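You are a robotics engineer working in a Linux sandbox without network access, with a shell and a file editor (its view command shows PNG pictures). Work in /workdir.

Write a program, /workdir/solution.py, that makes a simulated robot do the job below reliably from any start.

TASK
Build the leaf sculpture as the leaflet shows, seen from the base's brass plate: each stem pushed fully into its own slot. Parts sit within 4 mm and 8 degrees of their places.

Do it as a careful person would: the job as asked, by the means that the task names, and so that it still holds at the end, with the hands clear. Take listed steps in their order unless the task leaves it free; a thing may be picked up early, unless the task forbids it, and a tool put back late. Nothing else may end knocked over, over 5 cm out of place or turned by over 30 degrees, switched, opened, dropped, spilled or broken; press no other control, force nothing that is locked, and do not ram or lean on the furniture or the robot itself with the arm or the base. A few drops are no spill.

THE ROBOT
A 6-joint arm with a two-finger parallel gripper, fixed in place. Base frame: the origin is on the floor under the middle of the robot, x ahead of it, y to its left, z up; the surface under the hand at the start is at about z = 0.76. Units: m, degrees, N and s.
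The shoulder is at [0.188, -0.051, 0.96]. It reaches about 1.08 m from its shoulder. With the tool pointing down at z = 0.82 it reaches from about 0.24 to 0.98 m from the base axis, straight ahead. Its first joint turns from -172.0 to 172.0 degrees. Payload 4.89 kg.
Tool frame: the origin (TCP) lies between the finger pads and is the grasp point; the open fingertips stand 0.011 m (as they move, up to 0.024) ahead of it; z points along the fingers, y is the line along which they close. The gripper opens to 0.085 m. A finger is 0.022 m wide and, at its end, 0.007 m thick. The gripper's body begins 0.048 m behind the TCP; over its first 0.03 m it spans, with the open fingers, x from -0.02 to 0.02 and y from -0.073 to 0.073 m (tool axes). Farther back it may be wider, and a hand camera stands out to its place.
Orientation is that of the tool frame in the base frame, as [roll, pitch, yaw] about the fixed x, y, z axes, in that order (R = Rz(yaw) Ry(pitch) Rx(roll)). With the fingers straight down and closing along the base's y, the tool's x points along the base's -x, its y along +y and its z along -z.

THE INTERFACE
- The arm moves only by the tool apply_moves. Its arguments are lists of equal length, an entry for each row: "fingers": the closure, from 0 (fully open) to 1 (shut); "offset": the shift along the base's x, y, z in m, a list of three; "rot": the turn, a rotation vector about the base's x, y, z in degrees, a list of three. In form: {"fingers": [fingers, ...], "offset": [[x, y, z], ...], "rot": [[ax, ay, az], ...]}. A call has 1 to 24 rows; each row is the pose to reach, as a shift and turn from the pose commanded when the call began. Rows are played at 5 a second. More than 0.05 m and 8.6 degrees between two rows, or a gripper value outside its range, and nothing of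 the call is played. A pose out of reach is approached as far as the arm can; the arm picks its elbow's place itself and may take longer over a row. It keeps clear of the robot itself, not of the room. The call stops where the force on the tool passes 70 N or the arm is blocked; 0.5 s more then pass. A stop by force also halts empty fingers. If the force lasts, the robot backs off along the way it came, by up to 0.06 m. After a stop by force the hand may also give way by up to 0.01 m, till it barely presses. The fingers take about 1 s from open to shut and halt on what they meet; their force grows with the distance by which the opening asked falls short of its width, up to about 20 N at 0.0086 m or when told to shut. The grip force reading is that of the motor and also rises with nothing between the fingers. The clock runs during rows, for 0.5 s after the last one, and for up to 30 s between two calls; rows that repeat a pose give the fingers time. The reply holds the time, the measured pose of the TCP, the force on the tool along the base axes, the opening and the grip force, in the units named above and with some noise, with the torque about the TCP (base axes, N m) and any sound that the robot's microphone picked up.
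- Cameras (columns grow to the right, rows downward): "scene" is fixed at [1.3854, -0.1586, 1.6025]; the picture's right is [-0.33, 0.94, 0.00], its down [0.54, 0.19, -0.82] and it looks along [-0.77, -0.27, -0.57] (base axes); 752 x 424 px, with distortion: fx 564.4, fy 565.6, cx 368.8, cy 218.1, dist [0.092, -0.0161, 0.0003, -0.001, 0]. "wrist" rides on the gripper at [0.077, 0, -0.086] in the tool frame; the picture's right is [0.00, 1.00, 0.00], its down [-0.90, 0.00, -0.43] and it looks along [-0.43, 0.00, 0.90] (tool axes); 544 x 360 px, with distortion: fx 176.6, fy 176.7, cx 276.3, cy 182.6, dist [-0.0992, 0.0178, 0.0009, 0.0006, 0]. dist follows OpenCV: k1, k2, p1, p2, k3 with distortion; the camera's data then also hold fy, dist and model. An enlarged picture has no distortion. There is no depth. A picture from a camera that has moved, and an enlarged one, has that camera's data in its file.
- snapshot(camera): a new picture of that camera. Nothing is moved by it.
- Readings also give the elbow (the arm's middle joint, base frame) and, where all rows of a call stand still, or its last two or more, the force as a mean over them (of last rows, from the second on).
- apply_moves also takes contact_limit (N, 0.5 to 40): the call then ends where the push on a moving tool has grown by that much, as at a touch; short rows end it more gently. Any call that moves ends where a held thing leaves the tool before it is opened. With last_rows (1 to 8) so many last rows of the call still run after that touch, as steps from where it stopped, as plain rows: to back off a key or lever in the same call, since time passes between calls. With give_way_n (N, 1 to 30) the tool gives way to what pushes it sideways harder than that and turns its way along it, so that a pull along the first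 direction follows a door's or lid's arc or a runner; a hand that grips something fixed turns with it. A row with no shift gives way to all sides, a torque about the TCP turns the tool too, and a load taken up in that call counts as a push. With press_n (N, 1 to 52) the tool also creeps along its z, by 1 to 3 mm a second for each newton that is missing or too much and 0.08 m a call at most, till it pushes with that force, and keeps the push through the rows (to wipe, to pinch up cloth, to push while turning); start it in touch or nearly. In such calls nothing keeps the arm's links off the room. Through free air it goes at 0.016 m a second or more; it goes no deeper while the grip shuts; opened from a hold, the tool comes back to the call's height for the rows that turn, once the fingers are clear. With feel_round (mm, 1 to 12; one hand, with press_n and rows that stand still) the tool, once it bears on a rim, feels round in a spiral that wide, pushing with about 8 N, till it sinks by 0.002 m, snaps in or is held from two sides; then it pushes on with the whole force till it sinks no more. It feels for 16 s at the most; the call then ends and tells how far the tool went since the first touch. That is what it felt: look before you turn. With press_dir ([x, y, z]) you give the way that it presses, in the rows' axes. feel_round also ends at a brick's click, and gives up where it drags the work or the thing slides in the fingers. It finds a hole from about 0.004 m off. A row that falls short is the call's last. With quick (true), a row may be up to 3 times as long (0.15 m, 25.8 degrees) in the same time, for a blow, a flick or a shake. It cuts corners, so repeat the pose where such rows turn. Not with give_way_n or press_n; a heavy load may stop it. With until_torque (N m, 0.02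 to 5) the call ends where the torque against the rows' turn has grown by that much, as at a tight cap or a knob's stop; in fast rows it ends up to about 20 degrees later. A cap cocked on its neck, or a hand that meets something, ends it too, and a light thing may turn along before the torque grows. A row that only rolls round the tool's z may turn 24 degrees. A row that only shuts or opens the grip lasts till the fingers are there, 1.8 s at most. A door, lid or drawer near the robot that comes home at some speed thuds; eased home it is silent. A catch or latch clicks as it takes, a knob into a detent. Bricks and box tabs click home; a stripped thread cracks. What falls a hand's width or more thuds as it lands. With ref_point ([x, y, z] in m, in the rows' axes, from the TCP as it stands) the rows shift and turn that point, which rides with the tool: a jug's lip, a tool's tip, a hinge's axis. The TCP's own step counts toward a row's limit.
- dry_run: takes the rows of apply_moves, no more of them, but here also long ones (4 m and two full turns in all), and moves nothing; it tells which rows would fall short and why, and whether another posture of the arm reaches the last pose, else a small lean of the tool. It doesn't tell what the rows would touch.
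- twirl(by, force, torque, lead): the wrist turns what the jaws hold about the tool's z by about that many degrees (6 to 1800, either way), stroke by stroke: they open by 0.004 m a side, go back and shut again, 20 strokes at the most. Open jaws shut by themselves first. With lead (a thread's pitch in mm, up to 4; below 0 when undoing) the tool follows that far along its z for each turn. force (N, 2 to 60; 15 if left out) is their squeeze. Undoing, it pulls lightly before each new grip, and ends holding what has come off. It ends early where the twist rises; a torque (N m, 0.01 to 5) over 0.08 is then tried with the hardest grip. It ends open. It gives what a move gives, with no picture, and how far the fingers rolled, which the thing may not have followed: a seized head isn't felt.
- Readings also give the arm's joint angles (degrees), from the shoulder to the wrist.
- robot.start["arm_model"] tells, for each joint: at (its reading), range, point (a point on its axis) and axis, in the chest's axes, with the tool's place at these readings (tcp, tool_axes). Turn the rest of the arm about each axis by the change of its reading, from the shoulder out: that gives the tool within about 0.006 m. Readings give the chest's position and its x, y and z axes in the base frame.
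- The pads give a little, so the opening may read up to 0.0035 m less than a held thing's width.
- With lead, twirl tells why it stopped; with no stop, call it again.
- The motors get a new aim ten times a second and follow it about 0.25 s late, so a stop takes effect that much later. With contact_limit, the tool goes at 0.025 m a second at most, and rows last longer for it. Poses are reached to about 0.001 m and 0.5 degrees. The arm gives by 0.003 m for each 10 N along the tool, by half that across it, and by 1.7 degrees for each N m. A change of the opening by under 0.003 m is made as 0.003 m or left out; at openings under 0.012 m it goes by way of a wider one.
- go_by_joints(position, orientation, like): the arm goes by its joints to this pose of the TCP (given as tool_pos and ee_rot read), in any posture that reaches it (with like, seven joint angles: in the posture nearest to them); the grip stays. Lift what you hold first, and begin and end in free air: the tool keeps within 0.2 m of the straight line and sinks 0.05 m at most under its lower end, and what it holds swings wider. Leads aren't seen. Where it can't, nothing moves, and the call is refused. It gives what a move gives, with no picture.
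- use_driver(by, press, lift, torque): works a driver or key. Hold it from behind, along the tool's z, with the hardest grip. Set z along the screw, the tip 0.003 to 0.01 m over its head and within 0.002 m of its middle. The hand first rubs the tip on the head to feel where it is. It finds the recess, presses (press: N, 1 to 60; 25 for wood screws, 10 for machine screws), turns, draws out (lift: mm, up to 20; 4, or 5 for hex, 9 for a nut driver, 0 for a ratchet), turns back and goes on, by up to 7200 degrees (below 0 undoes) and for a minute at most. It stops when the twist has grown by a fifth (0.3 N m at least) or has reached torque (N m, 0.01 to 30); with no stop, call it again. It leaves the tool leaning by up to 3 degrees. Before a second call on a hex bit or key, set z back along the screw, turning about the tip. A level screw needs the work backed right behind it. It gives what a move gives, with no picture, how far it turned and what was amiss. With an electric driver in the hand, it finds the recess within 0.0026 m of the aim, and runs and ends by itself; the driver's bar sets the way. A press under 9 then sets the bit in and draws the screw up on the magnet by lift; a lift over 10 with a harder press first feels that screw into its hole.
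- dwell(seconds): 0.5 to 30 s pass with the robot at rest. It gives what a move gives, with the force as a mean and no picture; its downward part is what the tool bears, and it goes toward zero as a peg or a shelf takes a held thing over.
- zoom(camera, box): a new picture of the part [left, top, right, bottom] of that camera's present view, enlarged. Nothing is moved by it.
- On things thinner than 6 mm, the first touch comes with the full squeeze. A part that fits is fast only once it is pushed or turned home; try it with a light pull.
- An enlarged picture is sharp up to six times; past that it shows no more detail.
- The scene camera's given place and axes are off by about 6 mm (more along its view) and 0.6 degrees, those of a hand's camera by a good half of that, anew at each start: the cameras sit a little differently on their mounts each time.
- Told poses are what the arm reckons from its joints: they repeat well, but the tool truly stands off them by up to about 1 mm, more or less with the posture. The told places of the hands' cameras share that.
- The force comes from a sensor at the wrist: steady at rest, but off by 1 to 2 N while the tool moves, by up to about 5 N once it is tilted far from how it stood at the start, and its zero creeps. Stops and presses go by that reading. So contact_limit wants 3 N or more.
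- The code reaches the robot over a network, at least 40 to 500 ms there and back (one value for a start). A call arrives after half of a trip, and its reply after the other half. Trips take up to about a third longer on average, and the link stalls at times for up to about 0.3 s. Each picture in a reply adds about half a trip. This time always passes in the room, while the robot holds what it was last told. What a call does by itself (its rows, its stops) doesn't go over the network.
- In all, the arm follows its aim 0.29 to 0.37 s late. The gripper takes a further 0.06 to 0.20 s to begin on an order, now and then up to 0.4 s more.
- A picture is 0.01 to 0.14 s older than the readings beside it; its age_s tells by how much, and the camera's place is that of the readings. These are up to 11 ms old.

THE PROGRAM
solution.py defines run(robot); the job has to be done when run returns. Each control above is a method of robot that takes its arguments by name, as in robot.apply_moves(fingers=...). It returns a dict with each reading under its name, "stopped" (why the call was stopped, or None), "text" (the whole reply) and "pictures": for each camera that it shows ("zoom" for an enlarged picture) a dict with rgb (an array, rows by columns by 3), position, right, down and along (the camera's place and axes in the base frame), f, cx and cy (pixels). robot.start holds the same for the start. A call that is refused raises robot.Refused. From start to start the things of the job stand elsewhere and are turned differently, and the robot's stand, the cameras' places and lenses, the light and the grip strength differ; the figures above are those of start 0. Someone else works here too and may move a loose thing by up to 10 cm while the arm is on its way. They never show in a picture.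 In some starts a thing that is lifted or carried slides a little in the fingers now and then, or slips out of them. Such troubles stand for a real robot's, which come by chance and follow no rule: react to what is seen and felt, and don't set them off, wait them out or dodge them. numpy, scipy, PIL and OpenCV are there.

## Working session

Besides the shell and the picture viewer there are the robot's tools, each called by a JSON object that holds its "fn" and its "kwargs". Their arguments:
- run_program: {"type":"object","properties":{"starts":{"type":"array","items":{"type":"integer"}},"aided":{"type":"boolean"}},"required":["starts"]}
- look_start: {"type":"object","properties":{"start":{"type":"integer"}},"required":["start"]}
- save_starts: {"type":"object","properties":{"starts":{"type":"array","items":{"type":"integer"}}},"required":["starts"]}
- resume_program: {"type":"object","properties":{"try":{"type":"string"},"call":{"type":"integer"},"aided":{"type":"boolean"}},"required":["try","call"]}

Start 0 reads:
clock: 0.0
tool_pos: [-0.0171, -0.5593, 1.0265]
ee_rot: [179.9, 0.0, -179.9]
ft_force: [0.0, 0.0, 0.0]
wrist_torque: [0.0, 0.0, 0.0]
grip_width: 0.0852
grip_force: 0.0
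joint angles: [-111.6, 9.9, 0.0, 96.4, 106.2, 90.0, -111.6]
elbow: [0.0399, -0.07, 1.3789]
chest position: [0.0001, 0.0, 0.96]
chest axes: [[1.0, 0.0, 0.0], [0.0, 1.0, 0.0], [0.0, 0.0, 1.0]]
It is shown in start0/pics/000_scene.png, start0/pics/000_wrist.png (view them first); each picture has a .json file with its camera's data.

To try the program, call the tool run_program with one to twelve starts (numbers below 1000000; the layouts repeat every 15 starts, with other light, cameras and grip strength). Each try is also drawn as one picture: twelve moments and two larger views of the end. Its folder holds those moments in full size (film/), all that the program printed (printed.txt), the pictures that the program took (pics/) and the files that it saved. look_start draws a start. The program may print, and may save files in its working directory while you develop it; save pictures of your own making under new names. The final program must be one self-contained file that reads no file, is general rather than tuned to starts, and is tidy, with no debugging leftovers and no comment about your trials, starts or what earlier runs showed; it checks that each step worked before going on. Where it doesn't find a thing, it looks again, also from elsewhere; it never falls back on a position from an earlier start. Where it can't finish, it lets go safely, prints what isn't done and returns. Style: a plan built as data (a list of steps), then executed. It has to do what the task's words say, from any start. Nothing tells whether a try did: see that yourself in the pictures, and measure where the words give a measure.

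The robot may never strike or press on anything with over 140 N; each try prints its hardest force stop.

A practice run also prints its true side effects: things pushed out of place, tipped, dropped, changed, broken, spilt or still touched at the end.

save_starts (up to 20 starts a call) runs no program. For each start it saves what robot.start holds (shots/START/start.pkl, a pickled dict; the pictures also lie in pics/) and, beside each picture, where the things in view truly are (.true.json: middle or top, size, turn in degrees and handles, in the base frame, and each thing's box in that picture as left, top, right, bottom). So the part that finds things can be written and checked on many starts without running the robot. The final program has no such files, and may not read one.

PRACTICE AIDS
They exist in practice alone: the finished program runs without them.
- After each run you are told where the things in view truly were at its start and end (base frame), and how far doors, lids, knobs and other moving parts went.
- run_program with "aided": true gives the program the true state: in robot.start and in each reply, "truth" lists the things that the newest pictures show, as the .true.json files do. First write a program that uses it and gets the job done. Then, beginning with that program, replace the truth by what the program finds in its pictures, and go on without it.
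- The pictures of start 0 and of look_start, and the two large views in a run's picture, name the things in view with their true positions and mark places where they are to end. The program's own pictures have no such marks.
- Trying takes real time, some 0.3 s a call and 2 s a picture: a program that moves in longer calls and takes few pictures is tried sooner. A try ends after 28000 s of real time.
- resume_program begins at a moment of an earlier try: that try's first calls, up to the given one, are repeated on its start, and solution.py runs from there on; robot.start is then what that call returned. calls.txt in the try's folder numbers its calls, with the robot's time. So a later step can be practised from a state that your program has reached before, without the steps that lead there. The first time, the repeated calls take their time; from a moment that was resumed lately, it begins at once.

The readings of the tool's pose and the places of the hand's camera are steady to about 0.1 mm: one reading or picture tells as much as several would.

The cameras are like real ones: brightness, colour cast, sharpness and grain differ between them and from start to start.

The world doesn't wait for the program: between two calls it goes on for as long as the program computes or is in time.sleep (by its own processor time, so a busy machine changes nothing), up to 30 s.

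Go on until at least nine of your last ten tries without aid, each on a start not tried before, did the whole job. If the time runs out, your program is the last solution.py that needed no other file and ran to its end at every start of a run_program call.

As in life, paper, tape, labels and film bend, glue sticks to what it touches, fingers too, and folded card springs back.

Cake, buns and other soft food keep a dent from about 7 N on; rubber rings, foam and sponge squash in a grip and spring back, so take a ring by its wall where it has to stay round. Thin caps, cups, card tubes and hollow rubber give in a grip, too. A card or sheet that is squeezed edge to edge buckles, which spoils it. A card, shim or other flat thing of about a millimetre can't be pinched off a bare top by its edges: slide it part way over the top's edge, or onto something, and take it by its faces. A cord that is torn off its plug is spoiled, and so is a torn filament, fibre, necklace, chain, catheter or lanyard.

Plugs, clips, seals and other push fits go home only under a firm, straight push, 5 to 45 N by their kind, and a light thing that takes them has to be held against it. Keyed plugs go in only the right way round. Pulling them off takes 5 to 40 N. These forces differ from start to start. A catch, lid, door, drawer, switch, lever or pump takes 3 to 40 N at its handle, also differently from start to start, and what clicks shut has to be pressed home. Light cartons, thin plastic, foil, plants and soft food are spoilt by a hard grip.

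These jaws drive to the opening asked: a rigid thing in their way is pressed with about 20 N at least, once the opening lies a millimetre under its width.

```bash
cd /workdir; ls -laR . | head -50; cat start0/pics/*.json; nproc; free -g; python3 -c "import cv2, scipy, numpy; print(cv2.__version__, scipy.__version__, numpy.__version__)"
```

```text
.:
total 16
drwxr-xr-x  4 agent agent 4096 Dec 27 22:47 .
drwxr-xr-x 22 root  root  4096 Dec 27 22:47 ..
drwxr-xr-x  2 agent agent 4096 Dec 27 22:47 pics
drwxr-xr-x  3 agent agent 4096 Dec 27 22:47 start0

./pics:
total 8
drwxr-xr-x 2 agent agent 4096 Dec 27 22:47 .
drwxr-xr-x 4 agent agent 4096 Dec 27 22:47 ..

./start0:
total 12
drwxr-xr-x 3 agent agent 4096 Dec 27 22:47 .
drwxr-xr-x 4 agent agent 4096 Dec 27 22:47 ..
drwxr-xr-x 2 agent agent 4096 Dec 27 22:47 pics

./start0/pics:
total 788
drwxr-xr-x 2 agent agent   4096 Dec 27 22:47 .
drwxr-xr-x 3 agent agent   4096 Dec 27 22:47 ..
-rw-r--r-- 1 agent agent    275 Jan  1  1970 000_scene.json
-rw-r--r-- 1 agent agent 489204 Jan  1  1970 000_scene.png
-rw-r--r-- 1 agent agent    274 Jan  1  1970 000_wrist.json
-rw-r--r-- 1 agent agent 298526 Jan  1  1970 000_wrist.png
{"position": [1.3854, -0.1586, 1.6025], "right": [-0.3334, 0.9428, 0.0], "down": [0.5399, 0.191, -0.8198], "along": [-0.7728, -0.2733, -0.5727], "f": 564.4, "cx": 368.8, "cy": 218.1, "fy": 565.6, "dist": [0.092, -0.0161, 0.0003, -0.001, 0], "model": "radial", "age_s": 0.124}{"position": [-0.094, -0.5597, 1.1129], "right": [-0.0024, 1.0, 0.0026], "down": [0.9025, 0.0011, 0.4306], "along": [0.4306, 0.0033, -0.9025], "f": 176.6, "cx": 276.3, "cy": 182.6, "fy": 176.7, "dist": [-0.0992, 0.0178, 0.0009, 0.0006, 0], "model": "radial", "age_s": 0.035}2
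               total        used        free      shared  buff/cache   available
Mem:               3           0           3           0           0           3
Swap:              0           0           0
4.12.0 1.16.1 2.3.5
```

View /workdir/start0/pics/000_scene.png

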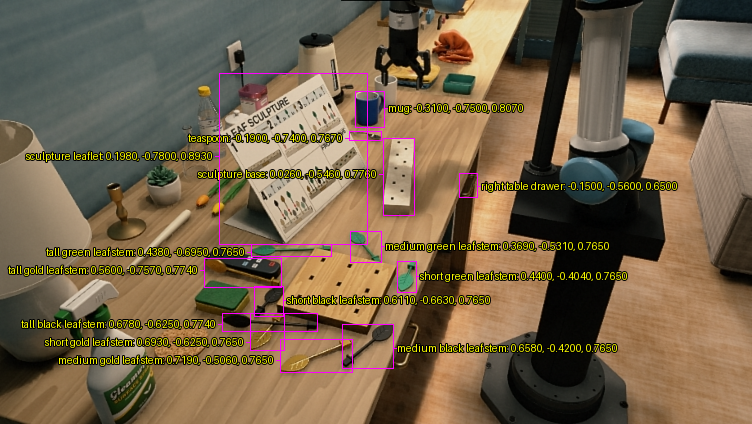

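View /workdir/start0/pics/000_wrist.png

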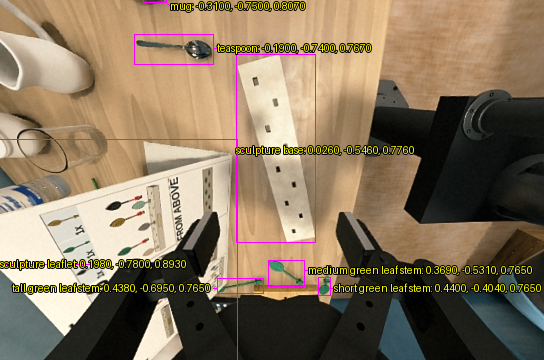

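{"fn": "save_starts", "kwargs": {"starts": [0,1,2,3,4,5,6,7,8,9,10,11,12,13,14]}}

```text
shots/0: start.pkl, pics/000_scene.true.json, pics/000_wrist.true.json
shots/1: start.pkl, pics/000_scene.true.json, pics/000_wrist.true.json
shots/2: start.pkl, pics/000_scene.true.json, pics/000_wrist.true.json
shots/3: start.pkl, pics/000_scene.true.json, pics/000_wrist.true.json
shots/4: start.pkl, pics/000_scene.true.json, pics/000_wrist.true.json
shots/5: start.pkl, pics/000_scene.true.json, pics/000_wrist.true.json
shots/6: start.pkl, pics/000_scene.true.json, pics/000_wrist.true.json
shots/7: start.pkl, pics/000_scene.true.json, pics/000_wrist.true.json
shots/8: start.pkl, pics/000_scene.true.json, pics/000_wrist.true.json
shots/9: start.pkl, pics/000_scene.true.json, pics/000_wrist.true.json
shots/10: start.pkl, pics/000_scene.true.json, pics/000_wrist.true.json
shots/11: start.pkl, pics/000_scene.true.json, pics/000_wrist.true.json
shots/12: start.pkl, pics/000_scene.true.json, pics/000_wrist.true.json
shots/13: start.pkl, pics/000_scene.true.json, pics/000_wrist.true.json
shots/14: start.pkl, pics/000_scene.true.json, pics/000_wrist.true.json
```

{"fn": "look_start", "kwargs": {"start": 1}}

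```text
clock: 0.0
tool_pos: [0.2146, -0.5244, 1.111]
ee_rot: [-180.0, 0.0, -180.0]
ft_force: [0.0, 0.0, 0.0]
wrist_torque: [0.0, 0.0, 0.0]
grip_width: 0.0852
grip_force: 0.0
joint angles: [-87.7, 5.3, 0.0, 89.1, 94.4, 90.0, -87.8]
elbow: [0.0691, -0.0391, 1.3831]
chest position: [0.0003, 0.0002, 0.9599]
chest axes: [[1.0, 0.0, 0.0], [0.0, 1.0, 0.0], [0.0, 0.0, 1.0]]
pictures: runs/002_start1/pics/000_scene.png, runs/002_start1/pics/000_wrist.png
```

```bash
cd /workdir; ls -R shots/0 runs; cat shots/0/pics/000_scene.true.json; echo; cat shots/0/pics/000_wrist.true.json; echo; python3 -c "
import pickle
s=pickle.load(open('shots/0/start.pkl','rb'))
for k,v in s.items():
    if k=='pictures':
        for c,p in v.items():
            print(c,{a:(b if a!='rgb' else b.shape) for a,b in p.items()})
    else: print(k,repr(v))
"
```

```text
runs:
002_start1

runs/002_start1:
pics

runs/002_start1/pics:
000_scene.json
000_scene.png
000_wrist.json
000_wrist.png

shots/0:
pics
start.pkl

shots/0/pics:
000_scene.json
000_scene.png
000_scene.true.json
000_wrist.json
000_wrist.png
000_wrist.true.json
{"time_s": 0.0, "things": [{"name": "sculpture base", "centre": [0.026, -0.546, 0.776], "size": [0.38, 0.07, 0.032], "yaw": 14.0, "tilt": 0, "foot_top_z": [0.76, 0.792], "box": [383, 138, 414, 215]}, {"name": "short gold leaf stem", "centre": [0.693, -0.625, 0.765], "size": [0.036, 0.013, 0.099], "yaw": 80.0, "tilt": 93, "foot_top_z": [0.756, 0.774], "box": [250, 313, 284, 350]}, {"name": "short green leaf stem", "centre": [0.44, -0.404, 0.765], "size": [0.036, 0.013, 0.099], "yaw": 90.0, "tilt": 93, "foot_top_z": [0.756, 0.774], "box": [397, 261, 416, 292]}, {"name": "short black leaf stem", "centre": [0.611, -0.663, 0.765], "size": [0.036, 0.013, 0.099], "yaw": -95.0, "tilt": 93, "foot_top_z":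 [0.756, 0.774], "box": [254, 286, 283, 316]}, {"name": "medium gold leaf stem", "centre": [0.719, -0.506, 0.765], "size": [0.036, 0.013, 0.144], "yaw": -135.0, "tilt": 92, "foot_top_z": [0.755, 0.774], "box": [280, 339, 352, 372]}, {"name": "medium green leaf stem", "centre": [0.369, -0.531, 0.765], "size": [0.036, 0.013, 0.144], "yaw": 136.0, "tilt": 92, "foot_top_z": [0.755, 0.774], "box": [350, 231, 381, 262]}, {"name": "medium black leaf stem", "centre": [0.658, -0.42, 0.765], "size": [0.036, 0.013, 0.144], "yaw": -113.0, "tilt": 92, "foot_top_z": [0.755, 0.774], "box": [342, 324, 393, 368]}, {"name": "tall gold leaf stem", "centre": [0.56, -0.757, 0.774], "size": [0.036, 0.013, 0.189], "yaw": 90.0, "tilt": 86, "foot_top_z": [0.75, 0.798], "box": [204, 258, 281, 287]}, {"name": "tall green leaf stem", "centre": [0.438, -0.695, 0.765], "size": [0.036, 0.013, 0.189], "yaw": 20.0, "tilt": 92, "foot_top_z": [0.755, 0.774], "box": [251, 244, 331, 256]}, {"name": "tall black leaf stem", "centre": [0.678, -0.625, 0.774], "size": [0.036, 0.013, 0.189], "yaw": 107.0, "tilt": 86, "foot_top_z": [0.75, 0.798], "box": [222, 313, 317, 331]}, {"name": "teaspoon", "centre": [-0.19, -0.74, 0.767], "size": [0.14, 0.029, 0.014], "yaw": 80.0, "tilt": 0, "foot_top_z": [0.76, 0.774], "handles": [[-0.193, -0.759, 0.767]], "box": [349, 131, 381, 140]}, {"name": "sculpture leaflet", "centre": [0.198, -0.78, 0.893], "size": [0.42, 0.193, 0.265], "yaw": 171.0, "tilt": 0, "foot_top_z": [0.76, 1.025], "box": [219, 73, 367, 244]}, {"name": "right table drawer", "centre": [-0.15, -0.56, 0.65], "handles": [[-0.15, -0.36, 0.667]], "moves": "slides", "axis": [0.0, 1.0, 0.0], "now": 0.0, "shut_open": [0.0, 0.33], "box": [459, 173, 477, 197]}, {"name": "mug", "centre": [-0.31, -0.75, 0.807], "size": [0.116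, 0.078, 0.095], "yaw": 150.0, "tilt": 0, "foot_top_z": [0.76, 0.855], "handles": [[-0.356, -0.723, 0.815]], "box": [355, 91, 384, 127]}]}
{"time_s": 0.0, "things": [{"name": "sculpture base", "centre": [0.026, -0.546, 0.776], "size": [0.38, 0.07, 0.032], "yaw": 14.0, "tilt": 0, "foot_top_z": [0.76, 0.792], "box": [236, 54, 315, 242]}, {"name": "short gold leaf stem", "centre": [0.693, -0.625, 0.765], "size": [0.036, 0.013, 0.099], "yaw": 80.0, "tilt": 93, "foot_top_z": [0.756, 0.774]}, {"name": "short green leaf stem", "centre": [0.44, -0.404, 0.765], "size": [0.036, 0.013, 0.099], "yaw": 90.0, "tilt": 93, "foot_top_z": [0.756, 0.774], "box": [318, 277, 330, 295]}, {"name": "short black leaf stem", "centre": [0.611, -0.663, 0.765], "size": [0.036, 0.013, 0.099], "yaw": -95.0, "tilt": 93, "foot_top_z": [0.756, 0.774]}, {"name": "medium gold leaf stem", "centre": [0.719, -0.506, 0.765], "size": [0.036, 0.013, 0.144], "yaw": -135.0, "tilt": 92, "foot_top_z": [0.755, 0.774]}, {"name": "medium green leaf stem", "centre": [0.369, -0.531, 0.765], "size": [0.036, 0.013, 0.144], "yaw": 136.0, "tilt": 92, "foot_top_z": [0.755, 0.774], "box": [268, 260, 304, 286]}, {"name": "medium black leaf stem", "centre": [0.658, -0.42, 0.765], "size": [0.036, 0.013, 0.144], "yaw": -113.0, "tilt": 92, "foot_top_z": [0.755, 0.774]}, {"name": "tall gold leaf stem", "centre": [0.56, -0.757, 0.774], "size": [0.036, 0.013, 0.189], "yaw": 90.0, "tilt": 86, "foot_top_z": [0.75, 0.798]}, {"name": "tall green leaf stem", "centre": [0.438, -0.695, 0.765], "size": [0.036, 0.013, 0.189], "yaw": 20.0, "tilt": 92, "foot_top_z": [0.755, 0.774], "box": [217, 278, 263, 293]}, {"name": "tall black leaf stem", "centre": [0.678, -0.625, 0.774], "size": [0.036, 0.013, 0.189], "yaw": 107.0, "tilt": 86, "foot_top_z":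 [0.75, 0.798]}, {"name": "teaspoon", "centre": [-0.19, -0.74, 0.767], "size": [0.14, 0.029, 0.014], "yaw": 80.0, "tilt": 0, "foot_top_z": [0.76, 0.774], "handles": [[-0.193, -0.759, 0.767]], "box": [134, 34, 213, 64]}, {"name": "sculpture leaflet", "centre": [0.198, -0.78, 0.893], "size": [0.42, 0.193, 0.265], "yaw": 171.0, "tilt": 0, "foot_top_z": [0.76, 1.025], "box": [-29, 139, 237, 385]}, {"name": "right table drawer", "centre": [-0.15, -0.56, 0.65], "handles": [[-0.15, -0.36, 0.667]], "moves": "slides", "axis": [0.0, 1.0, 0.0], "now": 0.0, "shut_open": [0.0, 0.33]}, {"name": "mug", "centre": [-0.31, -0.75, 0.807], "size": [0.116, 0.078, 0.095], "yaw": 150.0, "tilt": 0, "foot_top_z": [0.76, 0.855], "handles": [[-0.356, -0.723, 0.815]], "box": [143, -4, 166, 2]}]}
stopped None
text 'clock: 0.0\ntool_pos: [-0.0171, -0.5593, 1.0265]\nee_rot: [179.9, 0.0, -179.9]\nft_force: [0.0, 0.0, 0.0]\nwrist_torque: [0.0, 0.0, 0.0]\ngrip_width: 0.0852\ngrip_force: 0.0\njoint angles: [-111.6, 9.9, 0.0, 96.4, 106.2, 90.0, -111.6]\nelbow: [0.0399, -0.07, 1.3789]\nchest position: [0.0001, 0.0, 0.96]\nchest axes: [[1.0, 0.0, 0.0], [0.0, 1.0, 0.0], [0.0, 0.0, 1.0]]'
clock 0.0
tool_pos [-0.0171, -0.5593, 1.0265]
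ee_rot [179.9, 0.0, -179.9]
ft_force [0.0, 0.0, 0.0]
wrist_torque [0.0, 0.0, 0.0]
grip_width 0.0852
grip_force 0.0
joint angles [-111.6, 9.9, 0.0, 96.4, 106.2, 90.0, -111.6]
elbow [0.0399, -0.07, 1.3789]
chest position [0.0001, 0.0, 0.96]
chest axes [[1.0, 0.0, 0.0], [0.0, 1.0, 0.0], [0.0, 0.0, 1.0]]
scene {'position': array([ 1.3854, -0.1586,  1.6025]), 'right': array([-0.3334,  0.9428,  0.    ]), 'down': array([ 0.5399,  0.191 , -0.8198]), 'along': array([-0.7728, -0.2733, -0.5727]), 'f': 564.4, 'cx': 368.8, 'cy': 218.1, 'fy': 565.6, 'dist': array([ 0.092 , -0.0161,  0.0003, -0.001 ,  0.    ]), 'model': 'radial', 'age_s': 0.124, 'rgb': (424, 752, 3)}
wrist {'position': array([-0.094 , -0.5597,  1.1129]), 'right': array([-0.0024,  1.    ,  0.0026]), 'down': array([0.9025, 0.0011, 0.4306]), 'along': array([ 0.4306,  0.0033, -0.9025]), 'f': 176.6, 'cx': 276.3, 'cy': 182.6, 'fy': 176.7, 'dist': array([-0.0992,  0.0178,  0.0009,  0.0006,  0.    ]), 'model': 'radial', 'age_s': 0.035, 'rgb': (360, 544, 3)}
arm_model {'at': [-111.57, 9.87, 0.0, 96.44, 106.19, 90.05, -111.64], 'range': [[-170.0, 170.0], [-95.0, 112.0], [0.0, 0.0], [2.0, 164.0], [-66.0, 273.0], [-170.0, 170.0], [-175.0, 175.0]], 'point': [[0.06, 0.0, 0.0], [0.1883, -0.0507, 0.0], [0.1883, -0.0507, 0.0], [0.0397, -0.0703, 0.4187], [-0.0986, -0.4202, 0.3086], [0.0195, -0.4669, 0.3086], [-0.0172, -0.5597, 0.2084]], 'axis': [[0.0, 0.0, 1.0], [0.93, -0.3676, 0.0], [0.0, 0.0, 0.0], [0.93, -0.3676, 0.0], [-0.93, 0.3676, 0.0], [0.3676, 0.93, 0.002], [0.0, 0.0022, -1.0]], 'slides': [False, False, False, False, False, False, False], 'tcp': [-0.0172, -0.5594, 0.0664], 'tool_axes': [[-1.0, -0.0013, 0.0], [-0.0013, 1.0, 0.0022], [0.0, 0.0022, -1.0]]}
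```

View /workdir/runs/002_start1/pics/000_scene.png

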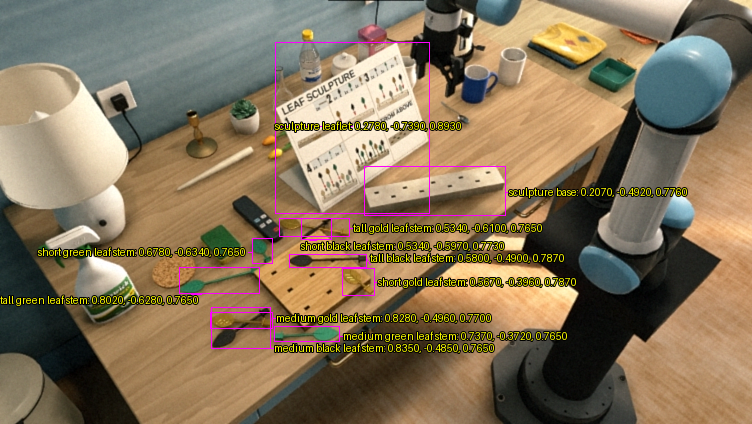

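```bash
cd /workdir; mkdir -p v; cat > mont.py <<'E'
import pickle,cv2,numpy as np,sys
for g in range(4):
    ims=[]
    for i in range(g*4,min(15,g*4+4)):
        s=pickle.load(open(f'shots/{i}/start.pkl','rb'))
        im=s['pictures']['scene']['rgb'][:,:,::-1].copy()
        print(i,im.shape,s['pictures']['scene']['position'],s['pictures']['scene']['f'],s['pictures']['wrist']['rgb'].shape,s['pictures']['wrist']['f'],s['tool_pos'],s['ee_rot'],s['chest position'], s['joint angles'])
        im=cv2.resize(im,(940,530),interpolation=cv2.INTER_CUBIC)
        cv2.putText(im,str(i),(5,25),0,1,(0,0,255),2)
        ims.append(im)
    while len(ims)<4: ims.append(ims[0]*0)
    cv2.imwrite(f'v/m{g}.png',np.vstack([np.hstack(ims[:2]),np.hstack(ims[2:])]))
E
python3 mont.py
python3 - <<'E'
import json
for i in range(15):
    t=json.load(open(f'/workdir/shots/{i}/pics/000_scene.true.json'))['things']
    print(i)
    for a in t:
        if 'drawer' in a['name'] or a['name'] in('mug','teaspoon'): continue
        print('   ',a['name'].replace(' leaf stem',''),a['centre'],a.get('size')[2] ,a.get('yaw'),a.get('tilt'))
E
```

```text
0 (424, 752, 3) [ 1.3854 -0.1586  1.6025] 564.4 (360, 544, 3) 176.6 [-0.0171, -0.5593, 1.0265] [179.9, 0.0, -179.9] [0.0001, 0.0, 0.96] [-111.6, 9.9, 0.0, 96.4, 106.2, 90.0, -111.6]
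1 (424, 752, 3) [1.0676 0.1977 1.8969] 567.6 (360, 544, 3) 176.6 [0.2146, -0.5244, 1.111] [-180.0, 0.0, -180.0] [0.0003, 0.0002, 0.9599] [-87.7, 5.3, 0.0, 89.1, 94.4, 90.0, -87.8]
2 (424, 752, 3) [ 1.2831 -0.0699  1.8563] 567.6 (360, 544, 3) 176.6 [0.5109, -0.2308, 1.1424] [-180.0, 0.0, -180.0] [0.0003, 0.0001, 0.96] [-42.5, -0.5, 0.0, 90.6, 90.1, 90.0, -42.5]
3 (424, 752, 3) [-0.0899  1.0785  1.4143] 490.8 (360, 544, 3) 176.6 [0.2526, 0.4348, 1.0446] [179.9, 0.0, -179.9] [0.0, 0.0, 0.9598] [49.7, -3.2, 0.0, 107.6, 104.5, 90.0, 49.6]
4 (424, 752, 3) [ 0.9933 -0.0467  1.6482] 409.5 (360, 544, 3) 176.6 [0.0814, -0.4421, 1.0796] [180.0, 0.0, 180.0] [0.0, 0.0001, 0.9599] [-104.8, -8.9, 0.0, 107.5, 98.6, 90.0, -104.9]
5 (424, 752, 3) [ 1.0365 -0.0938  1.5931] 440.0 (360, 544, 3) 176.6 [0.3066, -0.3485, 1.1421] [180.0, 0.0, -180.0] [-0.0002, 0.0001, 0.96] [-73.0, -11.8, 0.0, 100.6, 88.9, 90.0, -73.0]
6 (424, 752, 3) [ 0.9739 -0.016   1.5636] 486.6 (360, 544, 3) 176.6 [0.5372, -0.1608, 1.1183] [-180.0, 0.1, 180.0] [0.0, -0.0, 0.96] [-34.1, -0.8, 0.0, 94.5, 93.7, 90.0, -34.0]
7 (424, 752, 3) [ 0.9858 -0.16    1.6538] 408.1 (360, 544, 3) 176.6 [0.4408, -0.0806, 1.0471] [180.0, 0.0, -179.9] [0.0001, -0.0002, 0.96] [-32.1, -16.2, 0.0, 117.8, 101.6, 90.0, -32.2]
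8 (424, 752, 3) [1.308  0.1112 1.7729] 567.6 (360, 544, 3) 176.6 [0.5482, -0.2254, 1.1009] [-180.0, 0.1, 179.9] [-0.0001, 0.0, 0.96] [-39.2, 4.1, 0.0, 91.9, 96.1, 90.0, -39.1]
9 (424, 752, 3) [1.4492 0.095  1.6488] 567.6 (360, 544, 3) 176.6 [0.1305, -0.5695, 1.1083] [180.0, 0.0, -180.0] [-0.0002, 0.0001, 0.9601] [-96.4, 9.1, 0.0, 85.2, 94.3, 90.0, -96.5]
10 (424, 752, 3) [0.9532 0.0096 1.7196] 452.8 (360, 544, 3) 176.6 [0.0575, -0.5105, 1.0405] [-180.0, 0.0, 179.9] [0.0001, 0.0, 0.9599] [-105.5, 1.9, 0.0, 103.2, 105.1, 89.9, -105.4]
11 (424, 752, 3) [1.0968 0.1488 1.8305] 567.6 (360, 544, 3) 176.6 [0.2687, -0.3968, 1.1127] [-179.9, 0.0, -179.9] [0.0001, 0.0, 0.9601] [-79.6, -8.6, 0.0, 102.4, 93.9, 90.1, -79.7]
12 (424, 752, 3) [ 1.484  -0.0612  1.6636] 567.6 (360, 544, 3) 176.6 [0.325, -0.4659, 1.0441] [180.0, 0.0, -180.0] [0.0, -0.0, 0.9601] [-74.8, 5.3, 0.0, 99.0, 104.3, 90.0, -74.9]
13 (424, 752, 3) [1.0005 0.0962 1.472 ] 465.0 (360, 544, 3) 176.6 [0.5668, -0.1313, 1.1407] [-179.8, 0.2, 179.8] [0.0002, 0.0, 0.96] [-29.3, 1.8, 0.0, 88.6, 90.6, 90.1, -29.1]
14 (424, 752, 3) [1.5057 0.2082 1.971 ] 567.6 (360, 544, 3) 176.6 [0.5389, -0.3427, 1.1318] [-180.0, 0.0, 180.0] [-0.0, -0.0001, 0.9598] [-48.7, 11.0, 0.0, 79.4, 90.5, 90.0, -48.8]
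0
    sculpture base [0.026, -0.546, 0.776] 0.032 14.0 0
    short gold [0.693, -0.625, 0.765] 0.099 80.0 93
    short green [0.44, -0.404, 0.765] 0.099 90.0 93
    short black [0.611, -0.663, 0.765] 0.099 -95.0 93
    medium gold [0.719, -0.506, 0.765] 0.144 -135.0 92
    medium green [0.369, -0.531, 0.765] 0.144 136.0 92
    medium black [0.658, -0.42, 0.765] 0.144 -113.0 92
    tall gold [0.56, -0.757, 0.774] 0.189 90.0 86
    tall green [0.438, -0.695, 0.765] 0.189 20.0 92
    tall black [0.678, -0.625, 0.774] 0.189 107.0 86
    sculpture leaflet [0.198, -0.78, 0.893] 0.265 171.0 0
1
    sculpture base [0.207, -0.492, 0.776] 0.032 -27.0 0
    short gold [0.567, -0.396, 0.787] 0.099 -175.0 91
    short green [0.678, -0.634, 0.765] 0.099 -10.0 93
    short black [0.534, -0.597, 0.773] 0.099 -81.0 86
    medium gold [0.828, -0.496, 0.77] 0.144 -139.0 96
    medium green [0.737, -0.372, 0.765] 0.144 -127.0 92
    medium black [0.835, -0.485, 0.765] 0.144 88.0 92
    tall gold [0.534, -0.61, 0.765] 0.189 35.0 92
    tall green [0.802, -0.628, 0.765] 0.189 66.0 92
    tall black [0.58, -0.49, 0.787] 0.189 -129.0 90
    sculpture leaflet [0.278, -0.739, 0.893] 0.265 -178.0 0
2
    sculpture base [0.125, -0.552, 0.776] 0.032 -165.0 0
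    short gold [0.711, -0.573, 0.767] 0.099 47.0 94
    short green [0.699, -0.435, 0.765] 0.099 -127.0 93
    short black [0.649, -0.588, 0.768] 0.099 98.0 90
    medium gold [0.735, -0.486, 0.765] 0.144 -86.0 92
    medium green [0.469, -0.367, 0.765] 0.144 -96.0 92
    medium black [0.663, -0.419, 0.773] 0.144 -13.0 99
    tall gold [0.635, -0.6, 0.765] 0.189 106.0 92
    tall green [0.6, -0.547, 0.863] 0.189 180.0 0
    tall black [0.35, -0.473, 0.783] 0.189 137.0 79
    leaf packing block [0.535, -0.482, 0.772] 0.024 180.0 0
3
    sculpture base [0.397, 0.174, 0.776] 0.032 -59.0 0
    short gold [0.382, 0.65, 0.818] 0.099 -93.0 0
    short green [0.313, 0.79, 0.765] 0.099 -169.0 93
    short black [0.502, 0.478, 0.765] 0.099 -13.0 93
    medium gold [0.382, 0.585, 0.84] 0.144 -90.0 0
    medium green [0.488, 0.768, 0.765] 0.144 137.0 92
    medium black [0.426, 0.4, 0.765] 0.144 38.0 92
    tall gold [0.294, 0.469, 0.765] 0.189 77.0 92
    tall green [0.578, 0.634, 0.765] 0.189 120.0 92
    tall black [0.253, 0.583, 0.765] 0.189 173.0 92
    leaf packing block [0.382, 0.585, 0.772] 0.024 -90.0 0Traceback (most recent call last):
  File "<stdin>", line 7, in <module>
TypeError: 'NoneType' object is not subscriptable
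```

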